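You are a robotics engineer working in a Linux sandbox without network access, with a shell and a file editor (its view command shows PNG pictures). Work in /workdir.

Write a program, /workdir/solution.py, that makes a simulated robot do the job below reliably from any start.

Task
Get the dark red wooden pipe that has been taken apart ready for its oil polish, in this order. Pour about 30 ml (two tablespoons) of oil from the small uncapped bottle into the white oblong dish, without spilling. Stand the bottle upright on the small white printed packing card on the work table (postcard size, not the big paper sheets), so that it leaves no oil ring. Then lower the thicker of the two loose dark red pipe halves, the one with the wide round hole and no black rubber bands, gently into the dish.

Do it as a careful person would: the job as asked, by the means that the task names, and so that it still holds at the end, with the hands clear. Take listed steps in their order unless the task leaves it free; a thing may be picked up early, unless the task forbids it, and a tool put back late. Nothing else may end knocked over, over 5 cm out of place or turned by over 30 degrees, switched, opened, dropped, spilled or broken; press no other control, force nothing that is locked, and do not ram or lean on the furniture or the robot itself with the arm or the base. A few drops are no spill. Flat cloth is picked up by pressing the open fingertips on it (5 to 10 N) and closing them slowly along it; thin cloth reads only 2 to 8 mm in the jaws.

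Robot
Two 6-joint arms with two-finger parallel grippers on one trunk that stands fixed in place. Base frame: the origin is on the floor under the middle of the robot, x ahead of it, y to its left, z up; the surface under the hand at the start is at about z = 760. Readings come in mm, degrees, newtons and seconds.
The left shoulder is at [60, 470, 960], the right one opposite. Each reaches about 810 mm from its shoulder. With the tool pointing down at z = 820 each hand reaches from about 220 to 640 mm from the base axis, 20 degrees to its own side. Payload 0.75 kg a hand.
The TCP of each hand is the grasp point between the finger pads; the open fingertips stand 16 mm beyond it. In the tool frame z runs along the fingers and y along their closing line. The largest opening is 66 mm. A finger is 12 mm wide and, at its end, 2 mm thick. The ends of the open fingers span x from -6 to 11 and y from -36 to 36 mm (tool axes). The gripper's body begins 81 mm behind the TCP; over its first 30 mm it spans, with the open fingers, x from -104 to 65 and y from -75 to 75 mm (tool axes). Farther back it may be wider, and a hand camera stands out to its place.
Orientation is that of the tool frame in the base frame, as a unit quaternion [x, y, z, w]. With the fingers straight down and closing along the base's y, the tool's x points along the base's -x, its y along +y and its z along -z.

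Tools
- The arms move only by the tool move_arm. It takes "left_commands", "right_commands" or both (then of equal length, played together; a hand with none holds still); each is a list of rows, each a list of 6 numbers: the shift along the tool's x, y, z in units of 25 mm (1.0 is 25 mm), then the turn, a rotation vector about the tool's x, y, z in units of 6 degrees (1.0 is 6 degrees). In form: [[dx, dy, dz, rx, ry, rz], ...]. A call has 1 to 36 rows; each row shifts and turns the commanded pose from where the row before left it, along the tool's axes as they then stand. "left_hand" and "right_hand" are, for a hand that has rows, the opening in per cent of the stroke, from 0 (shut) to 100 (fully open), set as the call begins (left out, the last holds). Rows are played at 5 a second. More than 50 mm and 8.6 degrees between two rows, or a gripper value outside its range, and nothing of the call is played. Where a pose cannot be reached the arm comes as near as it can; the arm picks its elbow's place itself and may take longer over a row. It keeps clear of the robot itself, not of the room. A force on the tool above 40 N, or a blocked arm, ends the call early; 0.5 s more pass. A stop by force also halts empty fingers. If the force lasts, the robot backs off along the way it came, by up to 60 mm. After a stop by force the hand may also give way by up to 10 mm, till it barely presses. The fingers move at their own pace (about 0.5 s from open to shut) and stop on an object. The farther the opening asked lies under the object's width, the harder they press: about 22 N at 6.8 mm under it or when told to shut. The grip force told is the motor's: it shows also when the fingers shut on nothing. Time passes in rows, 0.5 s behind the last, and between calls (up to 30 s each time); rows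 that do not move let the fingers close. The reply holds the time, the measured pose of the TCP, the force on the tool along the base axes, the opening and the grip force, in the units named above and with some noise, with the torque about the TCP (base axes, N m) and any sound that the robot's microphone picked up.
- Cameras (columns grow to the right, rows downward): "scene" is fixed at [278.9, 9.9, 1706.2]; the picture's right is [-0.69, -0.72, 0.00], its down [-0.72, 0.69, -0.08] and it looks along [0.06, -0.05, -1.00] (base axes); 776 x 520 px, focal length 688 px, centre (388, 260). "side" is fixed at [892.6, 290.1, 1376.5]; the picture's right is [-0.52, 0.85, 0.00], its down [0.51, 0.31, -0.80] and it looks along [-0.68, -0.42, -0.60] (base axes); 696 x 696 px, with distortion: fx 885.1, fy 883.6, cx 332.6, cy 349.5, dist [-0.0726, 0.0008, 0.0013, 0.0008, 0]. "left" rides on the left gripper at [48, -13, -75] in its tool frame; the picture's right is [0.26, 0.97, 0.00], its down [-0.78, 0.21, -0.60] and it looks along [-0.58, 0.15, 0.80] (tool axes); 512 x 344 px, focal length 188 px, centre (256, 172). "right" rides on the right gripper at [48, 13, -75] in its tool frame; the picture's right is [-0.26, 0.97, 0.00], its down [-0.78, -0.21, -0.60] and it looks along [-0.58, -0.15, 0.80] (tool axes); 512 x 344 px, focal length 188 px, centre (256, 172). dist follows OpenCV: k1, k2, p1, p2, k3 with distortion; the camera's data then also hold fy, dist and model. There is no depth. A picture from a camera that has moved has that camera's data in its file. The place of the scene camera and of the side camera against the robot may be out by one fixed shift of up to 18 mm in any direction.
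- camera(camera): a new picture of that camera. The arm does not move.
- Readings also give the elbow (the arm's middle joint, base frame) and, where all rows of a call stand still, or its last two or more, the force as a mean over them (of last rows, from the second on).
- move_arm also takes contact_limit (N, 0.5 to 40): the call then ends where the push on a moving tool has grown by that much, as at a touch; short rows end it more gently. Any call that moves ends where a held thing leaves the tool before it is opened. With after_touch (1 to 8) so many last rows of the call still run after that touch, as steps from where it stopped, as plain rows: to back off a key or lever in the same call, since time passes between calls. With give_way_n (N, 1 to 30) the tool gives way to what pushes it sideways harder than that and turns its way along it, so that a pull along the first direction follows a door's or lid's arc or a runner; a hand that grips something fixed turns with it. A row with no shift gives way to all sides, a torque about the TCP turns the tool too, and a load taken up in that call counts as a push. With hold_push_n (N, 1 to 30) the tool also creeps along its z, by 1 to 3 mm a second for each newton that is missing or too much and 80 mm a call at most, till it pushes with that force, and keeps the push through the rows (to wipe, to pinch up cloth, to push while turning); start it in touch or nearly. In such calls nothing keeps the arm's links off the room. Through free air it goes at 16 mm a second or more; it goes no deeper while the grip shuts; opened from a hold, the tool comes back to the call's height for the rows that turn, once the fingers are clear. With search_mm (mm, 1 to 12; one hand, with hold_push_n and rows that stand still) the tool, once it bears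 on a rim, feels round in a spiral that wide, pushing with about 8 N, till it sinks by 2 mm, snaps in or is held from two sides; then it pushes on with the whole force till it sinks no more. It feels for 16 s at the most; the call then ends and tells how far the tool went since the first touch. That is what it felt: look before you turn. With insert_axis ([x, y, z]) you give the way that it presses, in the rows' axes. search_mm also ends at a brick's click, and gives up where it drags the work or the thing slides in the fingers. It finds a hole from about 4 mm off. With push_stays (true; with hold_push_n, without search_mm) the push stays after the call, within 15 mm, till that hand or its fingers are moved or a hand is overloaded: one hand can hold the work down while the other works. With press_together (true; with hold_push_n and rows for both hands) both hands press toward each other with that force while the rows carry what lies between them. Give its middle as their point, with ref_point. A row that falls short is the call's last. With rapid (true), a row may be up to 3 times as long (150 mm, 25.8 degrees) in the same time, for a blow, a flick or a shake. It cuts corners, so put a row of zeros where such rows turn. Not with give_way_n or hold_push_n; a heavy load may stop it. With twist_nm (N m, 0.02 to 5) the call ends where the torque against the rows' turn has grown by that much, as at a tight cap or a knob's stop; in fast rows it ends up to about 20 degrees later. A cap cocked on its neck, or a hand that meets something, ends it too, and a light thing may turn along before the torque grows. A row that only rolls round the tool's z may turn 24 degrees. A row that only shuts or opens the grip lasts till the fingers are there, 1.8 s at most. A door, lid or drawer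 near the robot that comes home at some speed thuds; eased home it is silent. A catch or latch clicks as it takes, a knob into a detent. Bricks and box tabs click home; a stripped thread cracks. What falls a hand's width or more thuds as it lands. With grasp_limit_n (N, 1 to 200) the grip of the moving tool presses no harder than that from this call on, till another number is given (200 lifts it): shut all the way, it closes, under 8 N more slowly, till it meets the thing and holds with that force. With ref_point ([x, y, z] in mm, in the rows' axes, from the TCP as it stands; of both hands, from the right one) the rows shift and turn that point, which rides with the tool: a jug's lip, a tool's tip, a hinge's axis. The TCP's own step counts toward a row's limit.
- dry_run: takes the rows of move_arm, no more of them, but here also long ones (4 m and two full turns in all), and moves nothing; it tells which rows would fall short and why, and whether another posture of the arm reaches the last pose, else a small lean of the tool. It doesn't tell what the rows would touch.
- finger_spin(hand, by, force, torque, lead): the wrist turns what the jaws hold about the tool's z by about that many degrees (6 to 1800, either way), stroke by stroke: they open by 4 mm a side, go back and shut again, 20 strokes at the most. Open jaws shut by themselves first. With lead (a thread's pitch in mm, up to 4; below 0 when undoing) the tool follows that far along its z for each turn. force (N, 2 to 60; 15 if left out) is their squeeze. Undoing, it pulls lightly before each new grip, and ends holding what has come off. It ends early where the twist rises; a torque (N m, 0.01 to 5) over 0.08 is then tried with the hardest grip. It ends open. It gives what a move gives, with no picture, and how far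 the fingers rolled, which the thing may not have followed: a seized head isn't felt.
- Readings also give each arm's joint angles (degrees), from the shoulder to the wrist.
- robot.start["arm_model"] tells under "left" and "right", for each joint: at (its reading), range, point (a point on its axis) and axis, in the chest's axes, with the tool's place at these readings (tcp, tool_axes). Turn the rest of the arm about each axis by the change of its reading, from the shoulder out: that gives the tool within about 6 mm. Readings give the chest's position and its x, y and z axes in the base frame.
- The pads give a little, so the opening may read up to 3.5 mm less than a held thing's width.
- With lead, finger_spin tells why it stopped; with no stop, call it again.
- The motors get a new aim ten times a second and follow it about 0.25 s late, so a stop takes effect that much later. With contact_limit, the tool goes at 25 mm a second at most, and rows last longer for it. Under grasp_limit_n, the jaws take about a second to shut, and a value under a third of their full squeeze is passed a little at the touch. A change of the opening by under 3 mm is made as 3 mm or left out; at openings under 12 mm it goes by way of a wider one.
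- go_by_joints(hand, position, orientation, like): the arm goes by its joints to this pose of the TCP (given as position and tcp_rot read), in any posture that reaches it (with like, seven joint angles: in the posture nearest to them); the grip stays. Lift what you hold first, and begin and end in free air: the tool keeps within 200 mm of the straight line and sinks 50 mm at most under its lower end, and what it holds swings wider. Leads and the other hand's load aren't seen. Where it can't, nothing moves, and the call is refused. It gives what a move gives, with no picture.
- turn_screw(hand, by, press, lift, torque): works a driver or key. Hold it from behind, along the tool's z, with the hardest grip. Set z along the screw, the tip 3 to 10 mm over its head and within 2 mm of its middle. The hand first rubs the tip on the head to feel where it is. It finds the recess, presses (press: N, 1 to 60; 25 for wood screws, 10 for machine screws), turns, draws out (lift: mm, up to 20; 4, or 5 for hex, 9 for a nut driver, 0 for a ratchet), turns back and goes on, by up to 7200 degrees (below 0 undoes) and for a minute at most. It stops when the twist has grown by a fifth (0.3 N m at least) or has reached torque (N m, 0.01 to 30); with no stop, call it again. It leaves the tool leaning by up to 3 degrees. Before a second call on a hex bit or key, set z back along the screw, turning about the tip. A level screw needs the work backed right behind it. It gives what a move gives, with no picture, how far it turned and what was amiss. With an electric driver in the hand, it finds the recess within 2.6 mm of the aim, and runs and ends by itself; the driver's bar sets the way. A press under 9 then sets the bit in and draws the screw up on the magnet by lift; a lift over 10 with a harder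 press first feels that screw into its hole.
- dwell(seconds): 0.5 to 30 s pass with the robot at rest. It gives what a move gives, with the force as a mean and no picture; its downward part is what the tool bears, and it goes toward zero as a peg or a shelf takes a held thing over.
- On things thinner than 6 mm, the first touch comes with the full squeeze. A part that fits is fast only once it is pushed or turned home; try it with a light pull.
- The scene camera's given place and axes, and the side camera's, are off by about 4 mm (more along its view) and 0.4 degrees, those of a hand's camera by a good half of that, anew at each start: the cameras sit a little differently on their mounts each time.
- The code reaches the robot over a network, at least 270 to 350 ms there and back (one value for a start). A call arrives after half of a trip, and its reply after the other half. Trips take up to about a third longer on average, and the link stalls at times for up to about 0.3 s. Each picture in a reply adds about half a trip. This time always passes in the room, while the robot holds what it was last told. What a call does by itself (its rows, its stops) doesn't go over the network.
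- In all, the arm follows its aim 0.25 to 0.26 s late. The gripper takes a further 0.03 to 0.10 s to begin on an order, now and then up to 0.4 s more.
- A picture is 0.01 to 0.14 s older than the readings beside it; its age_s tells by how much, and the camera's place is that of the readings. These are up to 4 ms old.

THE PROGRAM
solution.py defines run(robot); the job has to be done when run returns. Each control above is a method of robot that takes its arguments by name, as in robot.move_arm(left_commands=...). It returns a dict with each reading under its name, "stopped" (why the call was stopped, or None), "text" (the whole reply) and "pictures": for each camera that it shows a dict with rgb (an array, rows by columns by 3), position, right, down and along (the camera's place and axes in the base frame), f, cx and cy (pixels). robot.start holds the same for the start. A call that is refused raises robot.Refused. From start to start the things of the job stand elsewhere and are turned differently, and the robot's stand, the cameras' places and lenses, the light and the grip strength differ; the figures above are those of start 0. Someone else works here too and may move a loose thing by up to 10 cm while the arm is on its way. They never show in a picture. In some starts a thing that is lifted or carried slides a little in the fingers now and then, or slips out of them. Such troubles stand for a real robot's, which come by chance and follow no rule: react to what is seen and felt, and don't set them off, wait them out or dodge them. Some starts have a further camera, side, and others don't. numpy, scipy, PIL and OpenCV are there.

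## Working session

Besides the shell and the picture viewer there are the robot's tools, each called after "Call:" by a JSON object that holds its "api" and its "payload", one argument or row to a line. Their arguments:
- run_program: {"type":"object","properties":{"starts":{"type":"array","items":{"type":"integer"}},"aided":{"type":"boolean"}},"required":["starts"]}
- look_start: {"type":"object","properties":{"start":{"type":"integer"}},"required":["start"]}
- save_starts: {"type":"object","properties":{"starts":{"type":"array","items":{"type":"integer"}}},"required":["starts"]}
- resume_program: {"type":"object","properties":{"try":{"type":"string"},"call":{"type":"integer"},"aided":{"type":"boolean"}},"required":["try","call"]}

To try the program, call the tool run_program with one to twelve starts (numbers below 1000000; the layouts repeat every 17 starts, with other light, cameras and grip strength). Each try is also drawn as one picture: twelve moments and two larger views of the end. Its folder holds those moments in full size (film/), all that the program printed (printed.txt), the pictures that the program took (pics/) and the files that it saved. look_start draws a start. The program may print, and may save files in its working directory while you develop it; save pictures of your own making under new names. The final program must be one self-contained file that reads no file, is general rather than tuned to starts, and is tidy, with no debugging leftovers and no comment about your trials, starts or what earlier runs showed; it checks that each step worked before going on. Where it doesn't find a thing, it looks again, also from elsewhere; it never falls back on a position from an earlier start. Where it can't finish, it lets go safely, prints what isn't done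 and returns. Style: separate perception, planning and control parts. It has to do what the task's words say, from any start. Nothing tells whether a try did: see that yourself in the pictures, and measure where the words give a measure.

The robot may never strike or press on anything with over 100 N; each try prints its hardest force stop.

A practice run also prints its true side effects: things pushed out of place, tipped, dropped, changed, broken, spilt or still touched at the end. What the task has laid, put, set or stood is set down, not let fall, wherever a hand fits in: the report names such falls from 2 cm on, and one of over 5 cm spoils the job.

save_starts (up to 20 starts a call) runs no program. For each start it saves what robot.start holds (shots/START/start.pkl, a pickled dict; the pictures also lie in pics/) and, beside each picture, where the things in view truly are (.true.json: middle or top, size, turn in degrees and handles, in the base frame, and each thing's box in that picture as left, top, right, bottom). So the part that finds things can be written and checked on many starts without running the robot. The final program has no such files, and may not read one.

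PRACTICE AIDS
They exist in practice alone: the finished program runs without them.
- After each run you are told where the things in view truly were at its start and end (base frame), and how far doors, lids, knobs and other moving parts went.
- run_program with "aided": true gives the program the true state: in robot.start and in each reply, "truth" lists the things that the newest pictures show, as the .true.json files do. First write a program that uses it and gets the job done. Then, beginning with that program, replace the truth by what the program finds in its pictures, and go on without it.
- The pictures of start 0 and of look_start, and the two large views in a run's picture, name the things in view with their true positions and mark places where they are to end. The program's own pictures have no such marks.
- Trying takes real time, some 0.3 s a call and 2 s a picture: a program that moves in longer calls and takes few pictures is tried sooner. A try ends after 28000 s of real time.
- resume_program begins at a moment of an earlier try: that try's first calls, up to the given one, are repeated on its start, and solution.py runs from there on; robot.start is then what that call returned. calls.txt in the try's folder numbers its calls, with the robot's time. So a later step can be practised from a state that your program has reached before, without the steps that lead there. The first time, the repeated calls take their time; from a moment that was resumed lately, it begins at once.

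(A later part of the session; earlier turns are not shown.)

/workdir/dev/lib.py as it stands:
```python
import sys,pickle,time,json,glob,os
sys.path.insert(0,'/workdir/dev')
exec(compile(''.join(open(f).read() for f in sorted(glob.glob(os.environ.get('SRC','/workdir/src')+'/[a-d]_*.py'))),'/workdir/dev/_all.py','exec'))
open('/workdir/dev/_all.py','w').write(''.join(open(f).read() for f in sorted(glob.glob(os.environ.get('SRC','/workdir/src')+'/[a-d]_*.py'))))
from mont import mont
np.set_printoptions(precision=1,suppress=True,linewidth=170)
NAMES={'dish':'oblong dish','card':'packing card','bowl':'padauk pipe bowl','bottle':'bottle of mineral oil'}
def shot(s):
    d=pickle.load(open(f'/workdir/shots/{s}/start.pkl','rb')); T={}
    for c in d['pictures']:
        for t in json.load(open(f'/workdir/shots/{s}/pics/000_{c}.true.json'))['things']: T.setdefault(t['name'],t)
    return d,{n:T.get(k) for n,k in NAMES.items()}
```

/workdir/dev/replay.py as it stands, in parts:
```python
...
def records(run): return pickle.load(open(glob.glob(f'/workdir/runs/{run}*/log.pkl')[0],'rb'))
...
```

Call:
{"api": "run_program", "payload": {
  "starts": [368,372,376,378,380]
}}

```text
start 368: the program ran to its end; ended at 287 s after 170 calls; force stops 0; side effects: none; picture: runs/032_start368/film.png
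truly, at the start (base frame, mm): bottle of mineral oil middle [285.0, -69.0, 821.0], turned -159.0 degrees; oblong dish middle [403.0, 95.0, 768.0], turned 86.0 degrees; packing card middle [399.0, -117.0, 761.0], turned -5.0 degrees; padauk pipe bowl middle [260.0, 40.0, 777.0], turned -90.0 degrees; padauk pipe stem middle [384.0, 131.0, 775.0], turned -100.0 degrees; pat of beeswax middle [421.0, 176.0, 768.0], turned 49.0 degrees; blue polishing cloth middle [349.0, 76.0, 772.0], its own corners [[377.0, 53.0, 767.0], [372.0, 102.0, 770.0], [325.0, 97.0, 764.0], [327.0, 49.0, 767.0]], 94% lying open; lid middle [440.0, -300.0, 767.0], turned -90.0 degrees; bloodwood pipe stem middle [579.0, 187.0, 794.0], turned -27.0 degrees; bloodwood pipe bowl middle [579.0, 187.0, 778.0], turned -27.0 degrees; rubber ring middle [593.0, 196.0, 785.0]; walnut pipe stem middle [641.0, 163.0, 795.0], turned -35.0 degrees; paper towel middle [615.0, -15.0, 760.0], its own corners [[475.0, 235.0, 761.0], [475.0, -265.0, 762.0], [755.0, -265.0, 763.0], [755.0, 235.0, 760.0]], 100% lying open; walnut pipe bowl middle [641.0, 163.0, 779.0], turned -35.0 degrees; rubber ring middle [656.0, 170.0, 785.0]; rubber ring middle [659.0, -64.0, 762.0]
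truly, at the end (base frame, mm): bottle of mineral oil middle [397.0, -123.0, 823.0], turned 147.0 degrees; oblong dish middle [403.0, 95.0, 768.0], turned 86.0 degrees; packing card middle [399.0, -117.0, 761.0], turned -5.0 degrees; padauk pipe bowl middle [404.0, 27.0, 782.0], turned -34.0 degrees; lid middle [440.0, -300.0, 767.0], turned -90.0 degrees; pat of beeswax middle [421.0, 176.0, 768.0], turned 49.0 degrees; padauk pipe stem middle [384.0, 131.0, 775.0], turned -100.0 degrees; bar of buffing compound middle [620.0, -440.0, 771.0], turned -76.0 degrees; lid middle [635.0, -325.0, 780.0], turned -78.0 degrees; bloodwood pipe stem middle [579.0, 187.0, 794.0], turned -27.0 degrees; tin of paste wax middle [635.0, -325.0, 770.0], turned -78.0 degrees; left eye shield of the buffer middle [752.0, -450.0, 954.0], turned to -0.0 degrees (shut 0.0, open 95.0); rubber ring middle [593.0, 196.0, 785.0]; bloodwood pipe bowl middle [579.0, 187.0, 778.0], turned -27.0 degrees; rubber ring middle [580.0, 170.0, 785.0]; blue polishing cloth middle [350.0, 76.0, 771.0], its own corners [[377.0, 53.0, 766.0], [371.0, 102.0, 766.0], [327.0, 97.0, 764.0], [328.0, 49.0, 767.0]], 91% lying open
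truly, parts that move: left eye shield of the buffer turns from 0 (shut) to 95 (open) degrees: -0 at the start, -0 to -0 on the way, -0 at the end
MISSED at 0.0
Trying again, as the dish is no longer where it was.
The dish holds about 30 ml of oil.
The job is done.

start 372: the program ran to its end; ended at 301 s after 179 calls; force stops 0; side effects: none; picture: runs/032_start372/film.png
truly, at the start (base frame, mm): bottle of mineral oil middle [328.0, -99.0, 821.0], turned 62.0 degrees; oblong dish middle [426.0, 106.0, 768.0], turned -87.0 degrees; packing card middle [439.0, -102.0, 761.0], turned 100.0 degrees; padauk pipe bowl middle [302.0, 130.0, 777.0], turned 68.0 degrees; pat of beeswax middle [417.0, 24.0, 768.0], turned -125.0 degrees; lid middle [490.0, -250.0, 767.0], turned -90.0 degrees; padauk pipe stem middle [449.0, 72.0, 775.0], turned 86.0 degrees; blue polishing cloth middle [477.0, 131.0, 772.0], its own corners [[447.0, 150.0, 767.0], [458.0, 103.0, 770.0], [503.0, 112.0, 764.0], [497.0, 160.0, 767.0]], 94% lying open; paper towel middle [665.0, 35.0, 760.0], its own corners [[525.0, 285.0, 761.0], [525.0, -215.0, 762.0], [805.0, -215.0, 763.0], [805.0, 285.0, 760.0]], 100% lying open; lid middle [685.0, -275.0, 780.0], turned -78.0 degrees; tin of paste wax middle [685.0, -275.0, 770.0], turned -78.0 degrees
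truly, at the end (base frame, mm): bottle of mineral oil middle [440.0, -101.0, 823.0], turned 40.0 degrees; oblong dish middle [426.0, 106.0, 768.0], turned -87.0 degrees; packing card middle [439.0, -102.0, 761.0], turned 100.0 degrees; padauk pipe bowl middle [415.0, 169.0, 782.0], turned 3.0 degrees; lid middle [490.0, -250.0, 767.0], turned -90.0 degrees; blue polishing cloth middle [477.0, 131.0, 771.0], its own corners [[447.0, 150.0, 766.0], [459.0, 103.0, 766.0], [502.0, 113.0, 763.0], [495.0, 161.0, 767.0]], 91% lying open; bloodwood pipe stem middle [629.0, 237.0, 794.0], turned -27.0 degrees; bloodwood pipe bowl middle [629.0, 237.0, 778.0], turned -27.0 degrees; rubber ring middle [630.0, 220.0, 785.0]; bar of buffing compound middle [670.0, -390.0, 771.0], turned -76.0 degrees; padauk pipe stem middle [449.0, 72.0, 775.0], turned 86.0 degrees
MISSED at 22.7
Trying again, as the dish is no longer where it was.
The dish holds about 30 ml of oil.
The job is done.

start 376: the program ran to its end; ended at 302 s after 170 calls; force stops 0; side effects: none; picture: runs/032_start376/film.png
truly, at the start (base frame, mm): bottle of mineral oil middle [396.0, -61.0, 821.0], turned 159.0 degrees; oblong dish middle [435.0, 110.0, 768.0], turned -90.0 degrees; packing card middle [479.0, -111.0, 761.0], turned -84.0 degrees; padauk pipe bowl middle [303.0, 154.0, 777.0], turned 161.0 degrees; pat of beeswax middle [422.0, 28.0, 768.0], turned -127.0 degrees; padauk pipe stem middle [457.0, 75.0, 775.0], turned 84.0 degrees; lid middle [490.0, -250.0, 767.0], turned -90.0 degrees; blue polishing cloth middle [487.0, 132.0, 772.0], its own corners [[458.0, 153.0, 767.0], [467.0, 105.0, 770.0], [513.0, 113.0, 764.0], [508.0, 161.0, 767.0]], 94% lying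 open; bloodwood pipe stem middle [629.0, 237.0, 794.0], turned -27.0 degrees; rubber ring middle [630.0, 220.0, 785.0]; bloodwood pipe bowl middle [629.0, 237.0, 778.0], turned -27.0 degrees; paper towel middle [665.0, 35.0, 760.0], its own corners [[525.0, 285.0, 761.0], [525.0, -215.0, 762.0], [805.0, -215.0, 763.0], [805.0, 285.0, 760.0]], 100% lying open
truly, at the end (base frame, mm): bottle of mineral oil middle [477.0, -114.0, 823.0], turned 147.0 degrees; oblong dish middle [435.0, 110.0, 768.0], turned -90.0 degrees; packing card middle [479.0, -111.0, 761.0], turned -83.0 degrees; padauk pipe bowl middle [430.0, 176.0, 782.0], turned 136.0 degrees; lid middle [490.0, -250.0, 767.0], turned -90.0 degrees; blue polishing cloth middle [487.0, 132.0, 771.0], its own corners [[458.0, 153.0, 766.0], [468.0, 105.0, 766.0], [511.0, 113.0, 763.0], [507.0, 161.0, 767.0]], 91% lying open; bloodwood pipe stem middle [629.0, 237.0, 794.0], turned -27.0 degrees; bloodwood pipe bowl middle [629.0, 237.0, 778.0], turned -27.0 degrees; rubber ring middle [630.0, 220.0, 785.0]; padauk pipe stem middle [457.0, 75.0, 775.0], turned 84.0 degrees; bar of buffing compound middle [670.0, -390.0, 771.0], turned -76.0 degrees
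MISSED at 9.9
Trying again, as the dish is no longer where it was.
The dish holds about 29 ml of oil.
The job is done.

start 378: the program ran to its end; ended at 347 s after 202 calls; force stops 0; side effects: oil bottle tipped; spilled 9 ml or g; oil bottle was dropped, not set down; something was spilt; picture: runs/032_start378/film.png
truly, at the start (base frame, mm): bottle of mineral oil middle [295.0, -150.0, 821.0], turned -90.0 degrees; oblong dish middle [385.0, 60.0, 768.0], turned -90.0 degrees; packing card middle [415.0, -160.0, 761.0], turned -90.0 degrees; padauk pipe bowl middle [260.0, 40.0, 777.0], turned -90.0 degrees; blue polishing cloth middle [437.0, 82.0, 772.0], its own corners [[408.0, 103.0, 767.0], [417.0, 55.0, 770.0], [463.0, 63.0, 764.0], [458.0, 111.0, 767.0]], 94% lying open; padauk pipe stem middle [407.0, 25.0, 775.0], turned 84.0 degrees; bloodwood pipe stem middle [579.0, 187.0, 794.0], turned -27.0 degrees; rubber ring middle [580.0, 170.0, 785.0]; bloodwood pipe bowl middle [579.0, 187.0, 778.0], turned -27.0 degrees; pat of beeswax middle [372.0, -22.0, 768.0], turned -127.0 degrees; walnut pipe stem middle [641.0, 163.0, 795.0], turned -35.0 degrees; rubber ring middle [640.0, 147.0, 785.0]; walnut pipe bowl middle [641.0, 163.0, 779.0], turned -35.0 degrees; lid middle [440.0, -300.0, 767.0], turned -90.0 degrees; order list middle [656.0, 218.0, 761.0], its own corners [[510.0, 317.0, 760.0], [524.0, 102.0, 761.0], [802.0, 119.0, 760.0], [788.0, 335.0, 760.0]], 100% lying open; maple pipe stem middle [686.0, 144.0, 794.0], turned -28.0 degrees
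truly, at the end (base frame, mm): bottle of mineral oil middle [370.0, -225.0, 783.0], turned 139.0 degrees; oblong dish middle [385.0, 60.0, 768.0], turned -90.0 degrees; packing card middle [415.0, -160.0, 761.0], turned -90.0 degrees; padauk pipe bowl middle [260.0, 40.0, 777.0], turned -90.0 degrees; lid middle [440.0, -300.0, 767.0], turned -90.0 degrees; bar of buffing compound middle [620.0, -440.0, 771.0], turned -76.0 degrees; lid middle [635.0, -325.0, 780.0], turned -78.0 degrees; bloodwood pipe stem middle [579.0, 187.0, 794.0], turned -27.0 degrees; tin of paste wax middle [635.0, -325.0, 770.0], turned -78.0 degrees; bloodwood pipe bowl middle [579.0, 187.0, 778.0], turned -27.0 degrees; rubber ring middle [580.0, 170.0, 785.0]; left eye shield of the buffer middle [752.0, -450.0, 954.0], turned to -0.0 degrees (shut 0.0, open 95.0); oak pipe stem middle [665.0, 425.0, 776.0], turned 7.0 degrees; blue polishing cloth middle [437.0, 82.0, 771.0], its own corners [[408.0, 103.0, 766.0], [418.0, 55.0, 766.0], [461.0, 63.0, 763.0], [457.0, 111.0, 767.0]], 91% lying open; yellow rag middle [601.0, -586.0, 762.0], its own corners [[531.0, -533.0, 762.0], [546.0, -654.0, 761.0], [667.0, -635.0, 765.0], [648.0, -517.0, 763.0]], 95% lying open; oak pipe bowl middle [677.0, 475.0, 782.0], turned 3.0 degrees
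truly, parts that move: left eye shield of the buffer turns from 0 (shut) to 95 (open) degrees: -0 at the start, -0 to -0 on the way, -0 at the end
Trying again, as the bottle slid in the fingers.
MISSED at 22.5
Trying again, as the dish is no longer where it was.
Trying again, as the bottle slid in the fingers.
Trying again, as the bottle slipped out of the fingers.
Stopped, as the bottle is nowhere to be seen standing on the table. Not done: pour the oil; stand the bottle on the card; lower the pipe bowl into the dish.

start 380: the program ran to its end; ended at 311 s after 180 calls; force stops 0; side effects: none; picture: runs/032_start380/film.png
truly, at the start (base frame, mm): bottle of mineral oil middle [295.0, -150.0, 821.0], turned -90.0 degrees; oblong dish middle [385.0, 60.0, 768.0], turned -90.0 degrees; packing card middle [415.0, -160.0, 761.0], turned -90.0 degrees; padauk pipe bowl middle [260.0, 40.0, 777.0], turned -90.0 degrees; blue polishing cloth middle [437.0, 82.0, 772.0], its own corners [[408.0, 103.0, 767.0], [417.0, 55.0, 770.0], [463.0, 63.0, 764.0], [458.0, 111.0, 767.0]], 94% lying open; padauk pipe stem middle [407.0, 26.0, 775.0], turned 84.0 degrees; pat of beeswax middle [372.0, -22.0, 768.0], turned -127.0 degrees; bloodwood pipe stem middle [579.0, 187.0, 794.0], turned -27.0 degrees; rubber ring middle [580.0, 170.0, 785.0]; bloodwood pipe bowl middle [579.0, 187.0, 778.0], turned -27.0 degrees; walnut pipe stem middle [641.0, 163.0, 795.0], turned -35.0 degrees; lid middle [440.0, -300.0, 767.0], turned -90.0 degrees; walnut pipe bowl middle [641.0, 163.0, 779.0], turned -35.0 degrees; paper towel middle [615.0, -15.0, 760.0], its own corners [[475.0, 235.0, 761.0], [475.0, -265.0, 762.0], [755.0, -265.0, 763.0], [755.0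, 235.0, 760.0]], 100% lying open; maple pipe stem middle [686.0, 145.0, 794.0], turned -28.0 degrees; order list middle [656.0, 218.0, 761.0], its own corners [[510.0, 317.0, 760.0], [524.0, 102.0, 761.0], [802.0, 120.0, 760.0], [788.0, 335.0, 760.0]], 100% lying open
truly, at the end (base frame, mm): bottle of mineral oil middle [418.0, -161.0, 823.0], turned -139.0 degrees; oblong dish middle [385.0, 60.0, 768.0], turned -90.0 degrees; packing card middle [415.0, -160.0, 761.0], turned -90.0 degrees; padauk pipe bowl middle [384.0, 126.0, 782.0], turned 150.0 degrees; lid middle [440.0, -300.0, 767.0], turned -90.0 degrees; bar of buffing compound middle [620.0, -440.0, 771.0], turned -76.0 degrees; bloodwood pipe stem middle [579.0, 187.0, 794.0], turned -27.0 degrees; lid middle [635.0, -325.0, 780.0], turned -78.0 degrees; tin of paste wax middle [635.0, -325.0, 770.0], turned -78.0 degrees; bloodwood pipe bowl middle [579.0, 187.0, 778.0], turned -27.0 degrees; rubber ring middle [580.0, 170.0, 785.0]; left eye shield of the buffer middle [752.0, -450.0, 954.0], turned to -0.0 degrees (shut 0.0, open 95.0); blue polishing cloth middle [437.0, 82.0, 771.0], its own corners [[408.0, 103.0, 766.0], [418.0, 55.0, 766.0], [461.0, 63.0, 763.0], [457.0, 111.0, 767.0]], 91% lying open; yellow rag middle [601.0, -586.0, 762.0], its own corners [[531.0, -532.0, 762.0], [546.0, -654.0, 761.0], [667.0, -635.0, 765.0], [649.0, -517.0, 763.0]], 95% lying open
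truly, parts that move: left eye shield of the buffer turns from 0 (shut) to 95 (open) degrees: -0 at the start, -0 to -0 on the way, -0 at the end
MISSED at 10.1
Trying again, as the dish is no longer where it was.
The dish holds about 30 ml of oil.
The job is done.
```

```bash
cd /workdir; grep -v "^oil\|^nudge\|^roll\|^amounts\|^watch" runs/032_start378/dbg.txt | cut -c1-170 | sed -n '22,130p'
```

```text
observe: #22 right bottle+[ 298.6 -151.3] bowl+[262.7  39.7] dish. card+[ 419.9 -160.2] off=[ 1.6  0.5 -0.5 -4.5 -1.2 -1.5] z=759.8
follow: 3 r t=49.2 p=[ 297.9 -190.    86.4] lack=[ 0.1 -2.  -1.2] 0.5d q=[ 24.  19. 141. -78. -54.  24.] F=[-9.0, -6.1, 6.2] w=66.0
observe: #24 scene bottle+[ 298.6 -151.3] bowl+[262.7  39.7] dish+[389.8  61.1] card+[ 419.9 -160.3] z=759.8
observe: #25 right bottle+[ 297.6 -151.4] bowl+[261.8  39.6] dish. card+[ 418.7 -160.5] off=[ 1.5  0.3 -0.4 -4.7 -1.  -1.2] z=759.8
follow: 2 r t=52.7 p=[ 297.8 -157.6   61. ] lack=[-0.4 -1.6 -2.3] 0.6d q=[ 30.  25. 137. -69. -52.  20.] F=[-6.8, -6.2, 7.3] w=66.0
observe: #27 scene bottle+[ 297.6 -151.5] bowl+[261.8  39.6] dish+[388.9  60.9] card+[ 418.7 -160.6] z=759.8
observe: #28 right bottle+[ 297.8 -151.1] bowl+[262.1  39.9] dish. card. off=[ 1.7  0.3 -0.5 -4.6 -0.8 -0.9] z=759.8
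grip: right 0 w=43.8 g=22.2
follow: #31 bottle True slide=[0.1 0.3 0.3] [ 0.  -0.1 -0.2]
observe: #31 right bowl. dish. card. off=[ 1.7  0.3 -0.4 -4.6 -0.9 -1. ] z=759.9
follow: 3 r t=60.9 p=[ 298.4 -148.4  101. ] lack=[ 0.2 -0.8 -1.9] 0.7d q=[ 32.  17. 136. -75. -49.  29.] F=[9.0, 5.9, -11.4] w=42.2
follow: #33 bottle False slide=[0.1 0.3 0.3] [ 0.  -0.1 -0.2]
observe: #33 right bowl. dish. card+[ 419.  -160.5] off=[ 1.6  0.3 -0.4 -4.5 -0.9 -1.1] z=759.9
follow: 1 r t=64.5 p=[ 298.4 -149.3  100.8] lack=[ 0.7 -0.2 -1.5] 0.6d q=[ 32.  17. 136. -75. -49.  30.] F=[4.0, 3.0, -11.7] w=42.2
follow: #35 bottle False slide=[0.  0.3 0.3] [ 0.  -0.1 -0.2] [1.5s]
observe: #35 right bowl. dish. card+[ 418.9 -160.5] off=[ 1.6  0.3 -0.4 -4.6 -0.9 -1.1] z=759.9
follow: #37 bottle False slide=[0.  0.3 0.3] [ 0.  -0.1 -0.2] [1.5s]
observe: #37 right bowl. dish. card+[ 418.7 -160.6] off=[ 1.6  0.3 -0.4 -4.6 -0.8 -1.1] z=760.0
grip: right 66.0 w=64.2 g=0.1
follow: 5 r t=106.5 p=[ 307.3 -237.    88.9] lack=[-2.3 -1.2 -3.2] 0.5d q=[ 14.  17. 143. -85. -56.  22.] F=[9.1, 3.5, -10.8] w=65.8
follow: 1 r t=112.5 p=[ 341.9 -398.4  299.7] lack=[-1.9 -1.   0.3] 0.6d q=[ 14. -13. 104.   1.  89.  -0.] F=[0.5, -1.9, -9.0] w=65.8
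observe: #63 scene bowl+[261.1  41.7] dish+[388.1  63.2] card+[ 418.4 -158.2] bottle+[ 299.3 -160.1] z=759.9
observe: #64 scene bowl+[261.1  41.7] dish+[388.1  63.2] card+[ 418.4 -158.2] bottle+[ 299.3 -160.2] z=759.9
bottle_grip: right pitch 30 gap 31
follow: 1 r t=120.7 p=[ 300.2 -241.1  122.6] lack=[-3.4 -3.1 -2.4] 0.2d q=[ 13.   8. 144. -92. -57.  32.] F=[3.1, 1.5, 4.9] w=65.8
observe: #66 scene bowl+[261.1  41.6] dish+[388.1  63.2] card+[ 418.4 -158.2] bottle+[ 299.3 -160.2] z=759.9
observe: #67 right bowl+[261.   41.3] dish. card+[ 418.3 -158.5] bottle+[ 299.2 -160.5] off=[ 2.   0.5 -0.5 -4.5 -1.  -1.3] z=759.9
follow: 3 r t=124.6 p=[ 299.8 -200.8   87.9] lack=[-1.8 -0.4 -2.7] 0.7d q=[ 22.  18. 142. -79. -54.  24.] F=[-8.1, -5.0, 6.1] w=65.8
observe: #69 scene bowl+[261.   41.3] dish+[388.   62.8] card+[ 418.3 -158.5] bottle+[ 299.2 -160.5] z=759.9
observe: #70 right bowl+[260.8  41.3] dish. card+[ 418.  -158.7] bottle+[ 298.9 -160.5] off=[ 1.8  0.3 -0.4 -4.6 -0.9 -1.1] z=759.9
follow: 2 r t=128.2 p=[ 298.5 -166.6   60.5] lack=[ 0.2 -1.7 -1.9] 0.8d q=[ 29.  25. 138. -69. -53.  18.] F=[-8.7, -6.1, 6.7] w=65.8
observe: #72 scene bowl+[260.8  41.3] dish+[387.8  62.7] card+[ 418.  -158.7] bottle+[ 298.9 -160.6] z=759.9
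observe: #73 right bowl+[261.   41.4] dish. card. bottle+[ 299.3 -160.4] off=[ 2.   0.4 -0.7 -4.6 -0.8 -1. ] z=759.9
grip: right 0 w=43.8 g=21.7
follow: #76 bottle True slide=[0.  1.1 0.3] [ 0.1  0.1 -0.5]
observe: #76 right bowl. dish. card. off=[ 2.   0.4 -0.6 -4.6 -0.8 -1. ] z=759.9
follow: 3 r t=136.6 p=[ 299.7 -156.5  103. ] lack=[-0.6 -1.3 -3.5] 0.5d q=[ 31.  16. 138. -75. -49.  29.] F=[9.2, 5.5, -11.3] w=43.8
follow: #78 bottle True slide=[0.2 1.1 0.4] [ 0.1 -0.2 -0.5]
observe: #78 right bowl+[261.   41.3] dish. card+[ 418.4 -158.5] off=[ 1.9  0.4 -0.5 -4.7 -0.9 -1. ] z=760.0
pour: [59.  4.  4.] side -1 pitch 18 h 97 view [257.2 202.7 900.6] [4.5s]
follow: 1 l t=146.5 p=[259.1 205.  141.3] lack=[-1.9 -2.3 -0.8] 0.4d q=[ 53. -13. 154.  -0. -11.  45.] F=[-0.1, -1.7, 9.7] w=66.0
observe: #80 left bowl+[260.7  41.2] dish+[387.6  62.8] card. off=[-0.9 -0.5  0.6  1.6 -0.1  1. ] z=760.0
observe: #81 scene dish+[387.6  62.8] z=760.0
follow: 1 r t=155.0 p=[387.5 121.1 105.1] lack=[-2.4  2.2  5.1] 0.7d q=[61. 45. 78.  0. -2. -0.] F=[-12.2, -16.6, 2.9] w=43.8
follow: #84 bottle True slide=[0.3 1.1 0.5] [ 0.1 -0.4 -0.6]
observe: #84 right bowl. dish. card. off=[ 1.9  0.4 -0.5 -4.6 -0.9 -1.1] z=760.1
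observe: #85 scene bowl+[260.7  41.2] dish+[387.6  62.8] card. z=760.1
follow: #86 bottle True slide=[0.5 1.1 0.6] [ 0.1 -0.7 -0.7]
observe: #86 right bowl. dish. card. off=[ 1.9  0.4 -0.5 -4.6 -0.9 -1.1] z=760.2
follow: 5 r t=164.9 p=[450.5 116.9  94.7] lack=[ 0.8 -0.5  5.1] 1.2d q=[ 56.  52.  74.  -1. -17. -76.] F=[-12.5, -16.1, 5.5] w=43.8
follow: #88 bottle True slide=[4.3 0.5 5.1] [ 0.  -6.2 -0.7]
observe: #88 right bowl. dish. card. off=[ 1.9  0.4 -0.5 -4.6 -0.9 -1.1] z=760.2
observe: #90 scene dish+[387.7  62.8] z=760.2
observe: #93 scene dish+[387.7  62.8] z=760.2
observe: #96 scene dish+[387.7  62.8] z=760.2
observe: #99 scene dish+[387.7  62.8] z=760.2
observe: #102 scene dish+[387.7  62.8] z=760.2
observe: #105 scene dish+[387.7  62.8] z=760.2
observe: #108 scene dish+[387.7  62.8] z=760.2
observe: #111 scene dish+[387.7  62.8] z=760.2
observe: #114 scene dish+[387.7  62.8] z=760.2
observe: #117 scene dish+[387.7  62.8] z=760.2
observe: #120 scene dish+[387.7  62.8] z=760.2
observe: #123 scene dish+[387.7  62.8] z=760.2
observe: #126 scene dish+[387.7  62.8] z=760.2
observe: #129 scene dish+[387.7  62.8] z=760.2
follow: 4 r t=204.5 p=[385.3 119.5 111.8] lack=[-1.3  2.8  4.7] 0.6d q=[61. 44. 75. -0.  8.  1.] F=[0.2, -1.4, -10.5] w=43.8
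follow: #133 bottle True slide=[3.8 0.6 4.9] [ 0.  -5.9 -0.7]
observe: #133 right bowl. card. off=[ 1.9  0.4 -0.5 -4.6 -0.9 -1.1] z=760.2
follow: 5 l t=212.3 p=[213.2 266.3 219.1] lack=[-1.3  0.7  4.1] 0.5d q=[ 53. -47. 156.   1.  22.  44.] F=[2.2, -6.3, -11.7] w=66.0
follow: 1 l t=215.7 p=[339.8 397.  300.1] lack=[0.2 2.6 0. ] 0.7d q=[ 14. -13. 105.   1.  89.  -0.] F=[-11.6, 3.2, -9.2] w=66.0
follow: 1 r t=221.0 p=[ 420.1 -156.5  110.3] lack=[-0.8 -2.  -2.4] 0.8d q=[ 41.  16. 128.  -1. -17.   2.] F=[10.4, 10.3, -8.7] w=43.8
observe: #137 scene bowl+[260.7  41.2] card+[ 418.2 -158.6] z=760.2
discover: dish scene True
pour: [59.  4.  4.] side -1 pitch 18 h 97 view [235.5 270.5 927.6] [3.6s]
follow: 1 l t=231.3 p=[236.5 271.1 167.6] lack=[-1.  -0.6 -0. ] 0.4d q=[ 48. -35. 163.   0.   3. -45.] F=[8.8, -10.5, -0.8] w=66.0
observe: #140 left bowl+[260.4  41. ] card. dish+[387.5  62.8] off=[-0.7 -0.5  0.5  1.5 -0.2  1. ] z=760.1
observe: #141 scene dish+[387.5  62.8] z=760.1
follow: 1 r t=238.5 p=[385.9 120.  114.4] lack=[-2.1  2.2  1.5] 0.5d q=[61. 43. 75. -1.  8.  1.] F=[-11.5, -20.1, 2.4] w=43.8
follow: #144 bottle True slide=[6.4 0.2 7.5] [ 0.2 -8.9 -1.1]
observe: #144 right bowl. card. dish. off=[ 1.9  0.4 -0.5 -4.6 -0.9 -1.1] z=760.1
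follow: 1 r t=245.3 p=[ 417.9 -155.6  111.4] lack=[ 1.  -2.7  0. ] 0.5d q=[ 41.  15. 126.  -0. -13.   1.] F=[10.6, 8.9, -8.4] w=43.8
follow: #146 bottle True slide=[ 8.6 -0.6 10. ] [  0.3 -11.8  -1.6]
observe: #146 right bowl. card. dish. off=[ 1.9  0.4 -0.5 -4.6 -0.9 -1.1] z=760.1
follow: #148 bottle True slide=[ 8.5 -0.6 10.1] [  0.3 -11.7  -1.6]
observe: #148 right bowl. card+[ 418.2 -158.7] dish. off=[ 1.6  0.4 -0.4 -4.6 -0.9 -1.4] z=759.9
grip: right 66.0 w=65.8 g=0.1
follow: 5 r t=265.1 p=[ 361.4 -205.9  146.8] lack=[ 0.1 -1.5 -0.8] 0.6d q=[ 41.  -2. 140.  -9.  -6.  10.] F=[11.8, 8.5, -8.3] w=65.8
follow: 1 r t=269.3 p=[ 340.1 -399.7  297.3] lack=[-0.1  0.2  2.6] 0.8d q=[ 14. -13. 105.   1.  88.  -1.] F=[-1.5, 1.4, -8.9] w=65.8
follow: 1 l t=273.5 p=[339.1 400.6 300.3] lack=[ 0.9 -1.1 -0.4] 0.6d q=[ 14. -14. 105.   1.  89.  -1.] F=[-12.4, 2.4, -9.3] w=66.0
observe: #161 scene bowl+[261.3  41.3] card+[ 419.1 -158.2] dish+[388.4  63.1] bottle+[ 413.3 -161.5] z=759.9
observe: #162 scene bowl+[261.3  41.3] card+[ 419.1 -158.2] dish+[388.4  63.1] bottle+[ 413.3 -161.6] z=759.9
bottle_grip: right pitch 30 gap 33
follow: 1 r t=280.5 p=[ 350.9 -216.1  124.3] lack=[-0.9 -0.7 -2. ] 0.6d q=[ 41.   4. 150.  -1. -33.   1.] F=[4.0, 0.3, 8.7] w=65.8
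observe: #164 scene bowl+[261.3  41.3] card+[ 419.1 -158.2] dish+[388.3  63.1] bottle+[ 413.3 -161.6] z=759.9
observe: #165 right bowl. card+[ 419.1 -158.2] dish. bottle+[ 413.3 -161.8] off=[ 1.7  0.5 -0.5 -4.3 -1.1 -1.7] z=759.8
follow: 3 r t=284.3 p=[ 381.1 -187.3   88.9] lack=[ 1.6 -1.4 -1.7] 0.6d q=[ 41.  17. 141.  -2. -38.   1.] F=[-9.3, -4.5, 8.2] w=65.8
observe: #167 scene bowl+[261.2  41.3] card+[ 419.1 -158.2] dish+[388.3  63.1] bottle+[ 413.3 -161.8] z=759.8
observe: #168 right bowl. card+[ 419.  -158.2] dish. bottle+[ 413.2 -161.9] off=[ 1.7  0.5 -0.5 -4.2 -1.  -1.8] z=759.7
follow: 2 r t=287.8 p=[ 407.1 -165.6   61.8] lack=[ 0.4 -1.7 -1.2] 0.4d q=[ 41.  26. 134.  -2. -39.   1.] F=[-7.6, -5.2, 8.3] w=65.8
observe: #170 scene bowl+[261.2  41.2] card+[ 419.  -158.2] dish+[388.2  63.1] bottle+[ 413.2 -161.9] z=759.7
observe: #171 right bowl. card+[ 418.9 -158.3] dish. bottle+[ 413.  -162.1] off=[ 1.8  0.4 -0.5 -4.  -0.9 -2. ] z=759.6
grip: right 0 w=43.8 g=22.0
follow: #174 bottle True slide=[-0.1 -0.9  0.8] [-0.  -0.3  0.3]
observe: #174 right bowl. card+[ 418.8 -158.5] dish. off=[ 1.8  0.4 -0.5 -4.  -1.  -1.9] z=759.8
grip: right 47.0 w=47.2 g=0.1
follow: 5 r t=302.1 p=[ 351.4 -216.   176.1] lack=[-0.8 -0.4  0.4] 0.4d q=[ 41.  -7. 148.  -0. -21.   0.] F=[11.8, 7.9, -8.7] w=47.2
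follow: 1 r t=306.9 p=[ 339.1 -399.   296.3] lack=[ 0.9 -0.4  3.5] 0.5d q=[ 14. -13. 105.   0.  88.  -0.] F=[0.4, 1.4, -9.1] w=47.2
observe: #179 scene bowl+[261.  41.] card+[ 418.8 -158.5] dish+[388.   62.8] z=759.7
```

View /workdir/runs/032_start378/film.png

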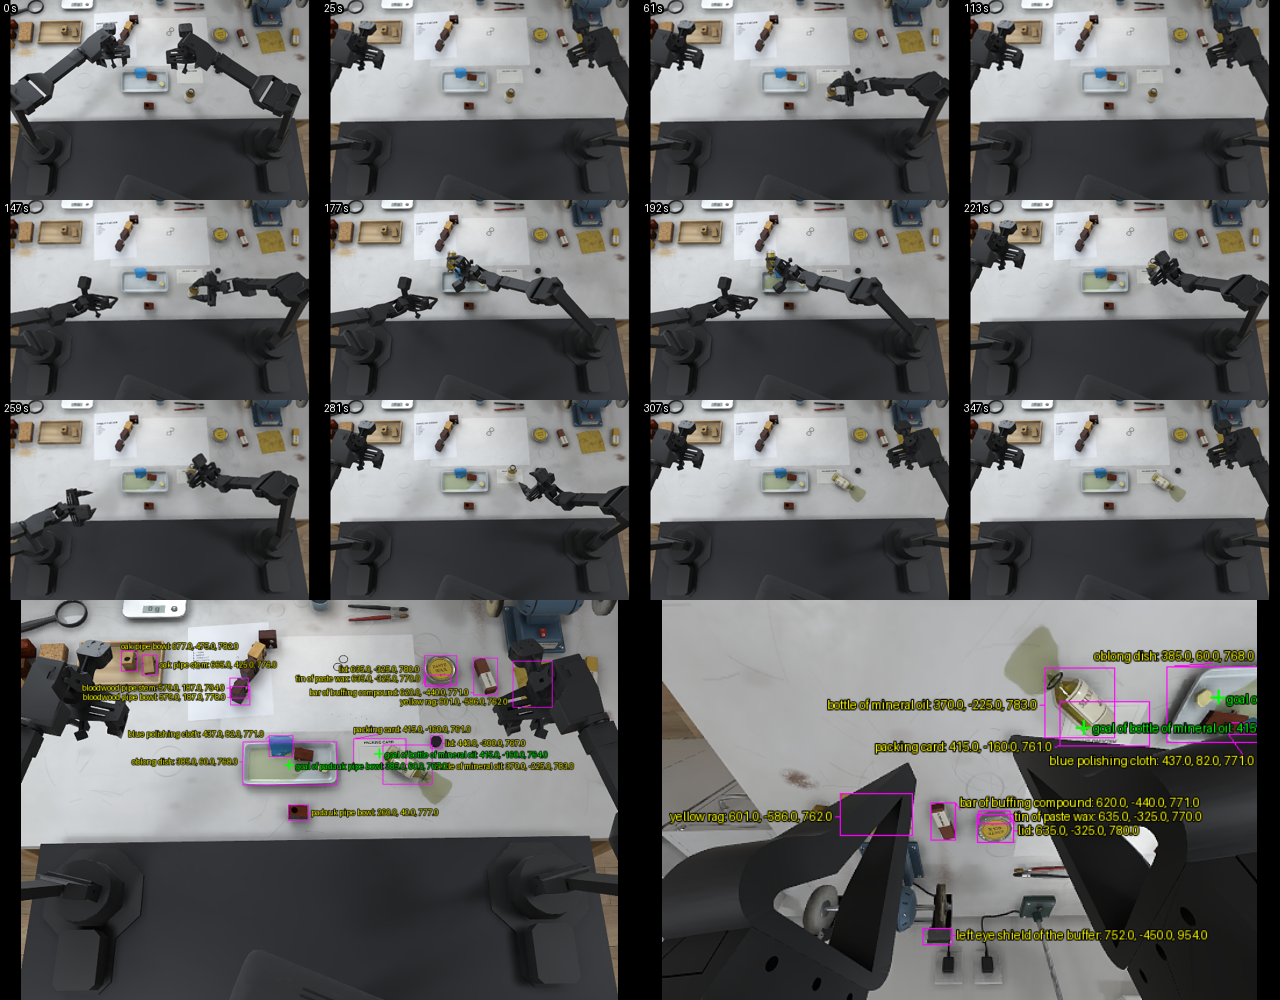

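```bash
cd /workdir/dev; cat > t68.py <<'EOF'
from replay import *
st,rec=records(sys.argv[1]); a,b=map(int,sys.argv[2:4]); h=sys.argv[4] if len(sys.argv)>4 else 'right'
for i in range(a,b+1):
    m,k,r=rec[i-1]
    print(i,m,{x:(len(v) if isinstance(v,list) else v) for x,v in k.items()},r.get('t'),r.get(h+'_position'),r.get(h+'_grip_width'),r.get(h+'_grip_force'),r.get('stopped'),[l for l in r['text'].split('\n') if 'sound' in l or 'heard' in l or 'thud' in l], list(r.get('pictures',{})))
EOF
python3 t68.py 032_start378 172 179; python3 t68.py 032_start378 29 37;  python3 t68.py 031_start371 29 36; cat t15.py; ls ../runs/032_start378/film
```

```text
172 move_arm {'right_commands': 3} 290.8 [427.7, -183.0, 811.3] 65.8 0.1 None [] []
173 move_arm {'right_commands': 5, 'right_hand': 0.0} 292.9 [428.5, -182.8, 811.4] 43.8 22.0 None [] []
174 camera {'camera': 'right'} None None None None None [] ['right']
175 move_arm {'right_commands': 8} 296.7 [426.6, -178.7, 864.9] 0.0 17.4 stopped in row 8 (right hand): the held thing left the tool; the commanded pose is now the measured one [] []
176 move_arm {'right_commands': 5, 'right_hand': 71.21212121212122} 298.7 [426.8, -179.1, 864.8] 47.2 0.1 None [] []
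177 move_arm {'right_commands': 13} 302.1 [358.9, -232.3, 932.9] 47.2 0.1 None [] []
178 move_arm {'right_commands': 19} 306.9 [332.1, -394.6, 1056.7] 47.2 0.1 None [] []
179 camera {'camera': 'scene'} None None None None None [] ['scene']
29 move_arm {'right_commands': 2} 55.6 [318.4, -158.6, 810.5] 66.0 0.1 None [] []
30 move_arm {'right_commands': 5, 'right_hand': 0.0} 57.6 [318.9, -158.3, 810.3] 43.8 22.2 None [] []
31 camera {'camera': 'right'} None None None None None [] ['right']
32 move_arm {'right_commands': 8} 60.9 [318.4, -155.9, 864.2] 42.2 20.1 None [] []
33 camera {'camera': 'right'} None None None None None [] ['right']
34 move_arm {'right_commands': 2} 64.5 [318.0, -156.6, 864.0] 42.2 19.9 None [] []
35 camera {'camera': 'right'} None None None None None [] ['right']
36 move_arm {'right_commands': 5} 68.6 [318.7, -158.8, 828.6] 42.2 19.5 None [] []
37 camera {'camera': 'right'} None None None None None [] ['right']
29 move_arm {'right_commands': 3} 52.7 [356.2, -135.2, 805.7] 65.9 0.1 None [] []
30 move_arm {'right_commands': 5, 'right_hand': 0.0} 54.7 [357.1, -134.4, 805.7] 43.7 32.9 None [] []
31 camera {'camera': 'right'} None None None None None [] ['right']
32 move_arm {'right_commands': 8} 58.2 [357.2, -133.2, 859.3] 34.3 11.8 None [] []
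33 move_arm {'right_commands': 5, 'right_hand': 71.21212121212122} 60.2 [356.9, -132.5, 863.1] 46.8 0.1 None [] []
34 move_arm {'right_commands': 14} 63.9 [315.9, -207.0, 936.2] 46.8 0.0 None [] []
35 move_arm {'right_commands': 20} 68.9 [335.0, -396.6, 1060.3] 46.8 0.1 None [] []
36 camera {'camera': 'scene'} None None None None None [] ['scene']
from replay import *
run=sys.argv[1]; want=list(map(int,sys.argv[2:]))
st,rec=records(run)
ims=[]
for n in want:
    m,k,r=rec[n-1]; ims.append(cv2.resize(np.ascontiguousarray(r['pictures'][k['camera']]['rgb'][:,:,::-1]),None,fx=2,fy=2,interpolation=cv2.INTER_CUBIC))
mont(ims,2,'/workdir/viz/a.png',900,want)
00_0s.png
01_25s.png
02_61s.png
03_113s.png
04_147s.png
05_177s.png
06_192s.png
07_221s.png
08_259s.png
09_281s.png
10_307s.png
11_347s.png
```

```bash
cd /workdir/dev; python3 t15.py 032_start378 31 33 37 174; grep -n "nudge" ../runs/032_start378/dbg.txt | sed -n '2,26p' | cut -c1-170
```

```text
39:nudge: r t=68.6 p=[ 298.7 -150.8   66.5] lack=[0.4 1.3 0.8] 0.8d q=[ 32.  24. 136. -71. -50.  23.] F=[-9.0, -4.4, 9.0] w=42.2 tilt=0.7
42:nudge: r t=72.7 p=[ 301.5 -147.2   66.4] lack=[-2.4 -2.3 -7.7] 0.7d q=[ 32.  25. 136. -69. -51.  21.] F=[-9.6, -7.4, 16.4] w=42.2 tilt=0.7
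43:nudge: r t=74.5 p=[ 301.9 -146.6   66. ] lack=[-2.8 -2.9 -7.6] 1.5d q=[ 32.  25. 136. -68. -52.  19.] F=[-0.4, -1.3, 19.4] w=42.2 tilt=1.5
44:nudge: r t=76.2 p=[ 301.1 -147.2   62.2] lack=[-2.  -2.3 -4.2] 1.3d q=[ 32.  26. 136. -67. -52.  19.] F=[3.4, 1.8, 20.9] w=42.0 tilt=1.2
45:nudge: r t=77.6 p=[ 299.8 -148.8   57. ] lack=[-0.7 -0.7 -0.7] 0.6d q=[ 32.  26. 136. -67. -51.  19.] F=[-1.1, 4.5, 22.8] w=42.2 tilt=0.5
46:nudge: r t=78.8 p=[ 299.5 -149.4   55.4] lack=[-0.4 -0.1 -1. ] 0.4d q=[ 32.  26. 136. -67. -51.  19.] F=[4.3, 4.7, 23.8] w=42.0 tilt=0.3
47:nudge: r t=80.0 p=[ 296.3 -152.    49.4] lack=[2.8 2.5 3.6] 1.0d q=[ 32.  27. 136. -68. -52.  19.] F=[-3.9, 0.5, 23.5] w=42.0 tilt=1.0
48:nudge: r t=81.7 p=[ 296.3 -149.9   41.9] lack=[2.8 0.4 5. ] 1.2d q=[ 32.  29. 135. -68. -52.  18.] F=[-6.4, -6.0, 19.0] w=41.5 tilt=0.9
49:nudge: r t=83.3 p=[ 296.9 -149.4   39.7] lack=[ 2.2 -0.1 -0.2] 0.9d q=[ 32.  30. 135. -67. -52.  17.] F=[-7.3, -2.8, 18.6] w=41.2 tilt=0.7
50:nudge: r t=84.7 p=[ 297.6 -149.2   36.6] lack=[ 1.5 -0.4  0.7] 0.4d q=[ 32.  30. 135. -66. -53.  16.] F=[-9.1, -3.4, 21.2] w=41.0 tilt=0.3
51:nudge: r t=85.9 p=[ 298.2 -148.6   34.9] lack=[ 0.9 -0.9 -0.8] 0.7d q=[ 32.  31. 135. -65. -53.  14.] F=[-10.8, -2.4, 22.0] w=41.0 tilt=0.5
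52:nudge: r t=87.2 p=[ 299.  -148.3   33.9] lack=[ 0.1 -1.2 -1.6] 0.4d q=[ 32.  31. 135. -65. -53.  14.] F=[-14.3, -3.5, 24.1] w=41.0 tilt=0.4
53:nudge: r t=88.4 p=[ 299.3 -148.4   33.6] lack=[-0.2 -1.1 -2.2] 0.4d q=[ 32.  31. 135. -65. -53.  14.] F=[-12.5, -3.9, 24.5] w=40.8 tilt=0.4
54:nudge: r t=89.6 p=[ 299.8 -148.6   32.2] lack=[-0.7 -0.9 -1.1] 0.3d q=[ 32.  32. 135. -65. -53.  14.] F=[-13.8, -1.1, 26.5] w=41.0 tilt=0.2
55:nudge: r t=91.0 p=[ 299.8 -148.9   30. ] lack=[-0.7 -0.6 -0.3] 0.1d q=[ 32.  32. 135. -64. -53.  14.] F=[0.7, 7.6, 21.9] w=40.8 tilt=0.1
56:nudge: r t=92.2 p=[ 300.2 -149.3   28.6] lack=[-1.1 -0.2 -1.1] 0.2d q=[ 32.  32. 135. -64. -53.  14.] F=[-0.7, 6.9, 23.9] w=41.0 tilt=0.0
57:nudge: r t=93.5 p=[ 300.1 -149.7   26.8] lack=[-1.   0.2 -0.7] 0.6d q=[ 32.  33. 135. -63. -53.  13.] F=[0.9, 6.2, 23.5] w=41.0 tilt=0.3
58:nudge: r t=94.9 p=[ 300.2 -149.8   26.6] lack=[-1.1  0.3 -2.3] 0.2d q=[ 32.  33. 134. -64. -53.  13.] F=[-10.7, -0.9, 27.6] w=40.8 tilt=0.1
59:nudge: r t=96.1 p=[ 300.2 -150.4   22.6] lack=[-1.1  0.9  1.5] 0.3d q=[ 32.  34. 134. -64. -53.  12.] F=[-9.4, 0.1, 28.9] w=40.8 tilt=0.2
60:nudge: r t=97.3 p=[ 300.  -150.3   18.7] lack=[-0.9  0.8  1.4] 0.2d q=[ 32.  34. 134. -63. -54.  12.] F=[-6.1, -2.2, 26.8] w=41.0 tilt=0.1
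61:nudge: r t=98.5 p=[ 300.  -150.3   16.4] lack=[-0.9  0.8 -0.2] 0.3d q=[ 32.  35. 134. -63. -54.  12.] F=[-6.1, -2.7, 26.7] w=40.8 tilt=0.2
62:nudge: r t=99.8 p=[ 300.  -150.3   16. ] lack=[-0.9  0.8 -2.1] 0.4d q=[ 32.  35. 134. -63. -54.  11.] F=[-5.6, -4.7, 29.7] w=40.8 tilt=0.3
63:nudge: r t=101.0 p=[ 300.  -150.1   16. ] lack=[-0.9  0.6 -2.5] 0.4d q=[ 32.  35. 134. -63. -54.  11.] F=[-10.6, -11.9, 34.8] w=40.8 tilt=0.4
79:nudge: r t=131.1 p=[ 298.8 -158.3   49.7] lack=[0.6 0.5 0.5] 0.2d q=[ 31.  27. 137. -67. -52.  17.] F=[-8.1, -6.0, 7.5] w=65.8
105:nudge: r t=167.5 p=[448.6 120.5 100.1] lack=[-2.8  2.3  1.4] 0.5d q=[ 57.  52.  74.   0. -18. -78.] F=[-4.6, -10.3, 3.8] w=43.8 tilt=70.3
```

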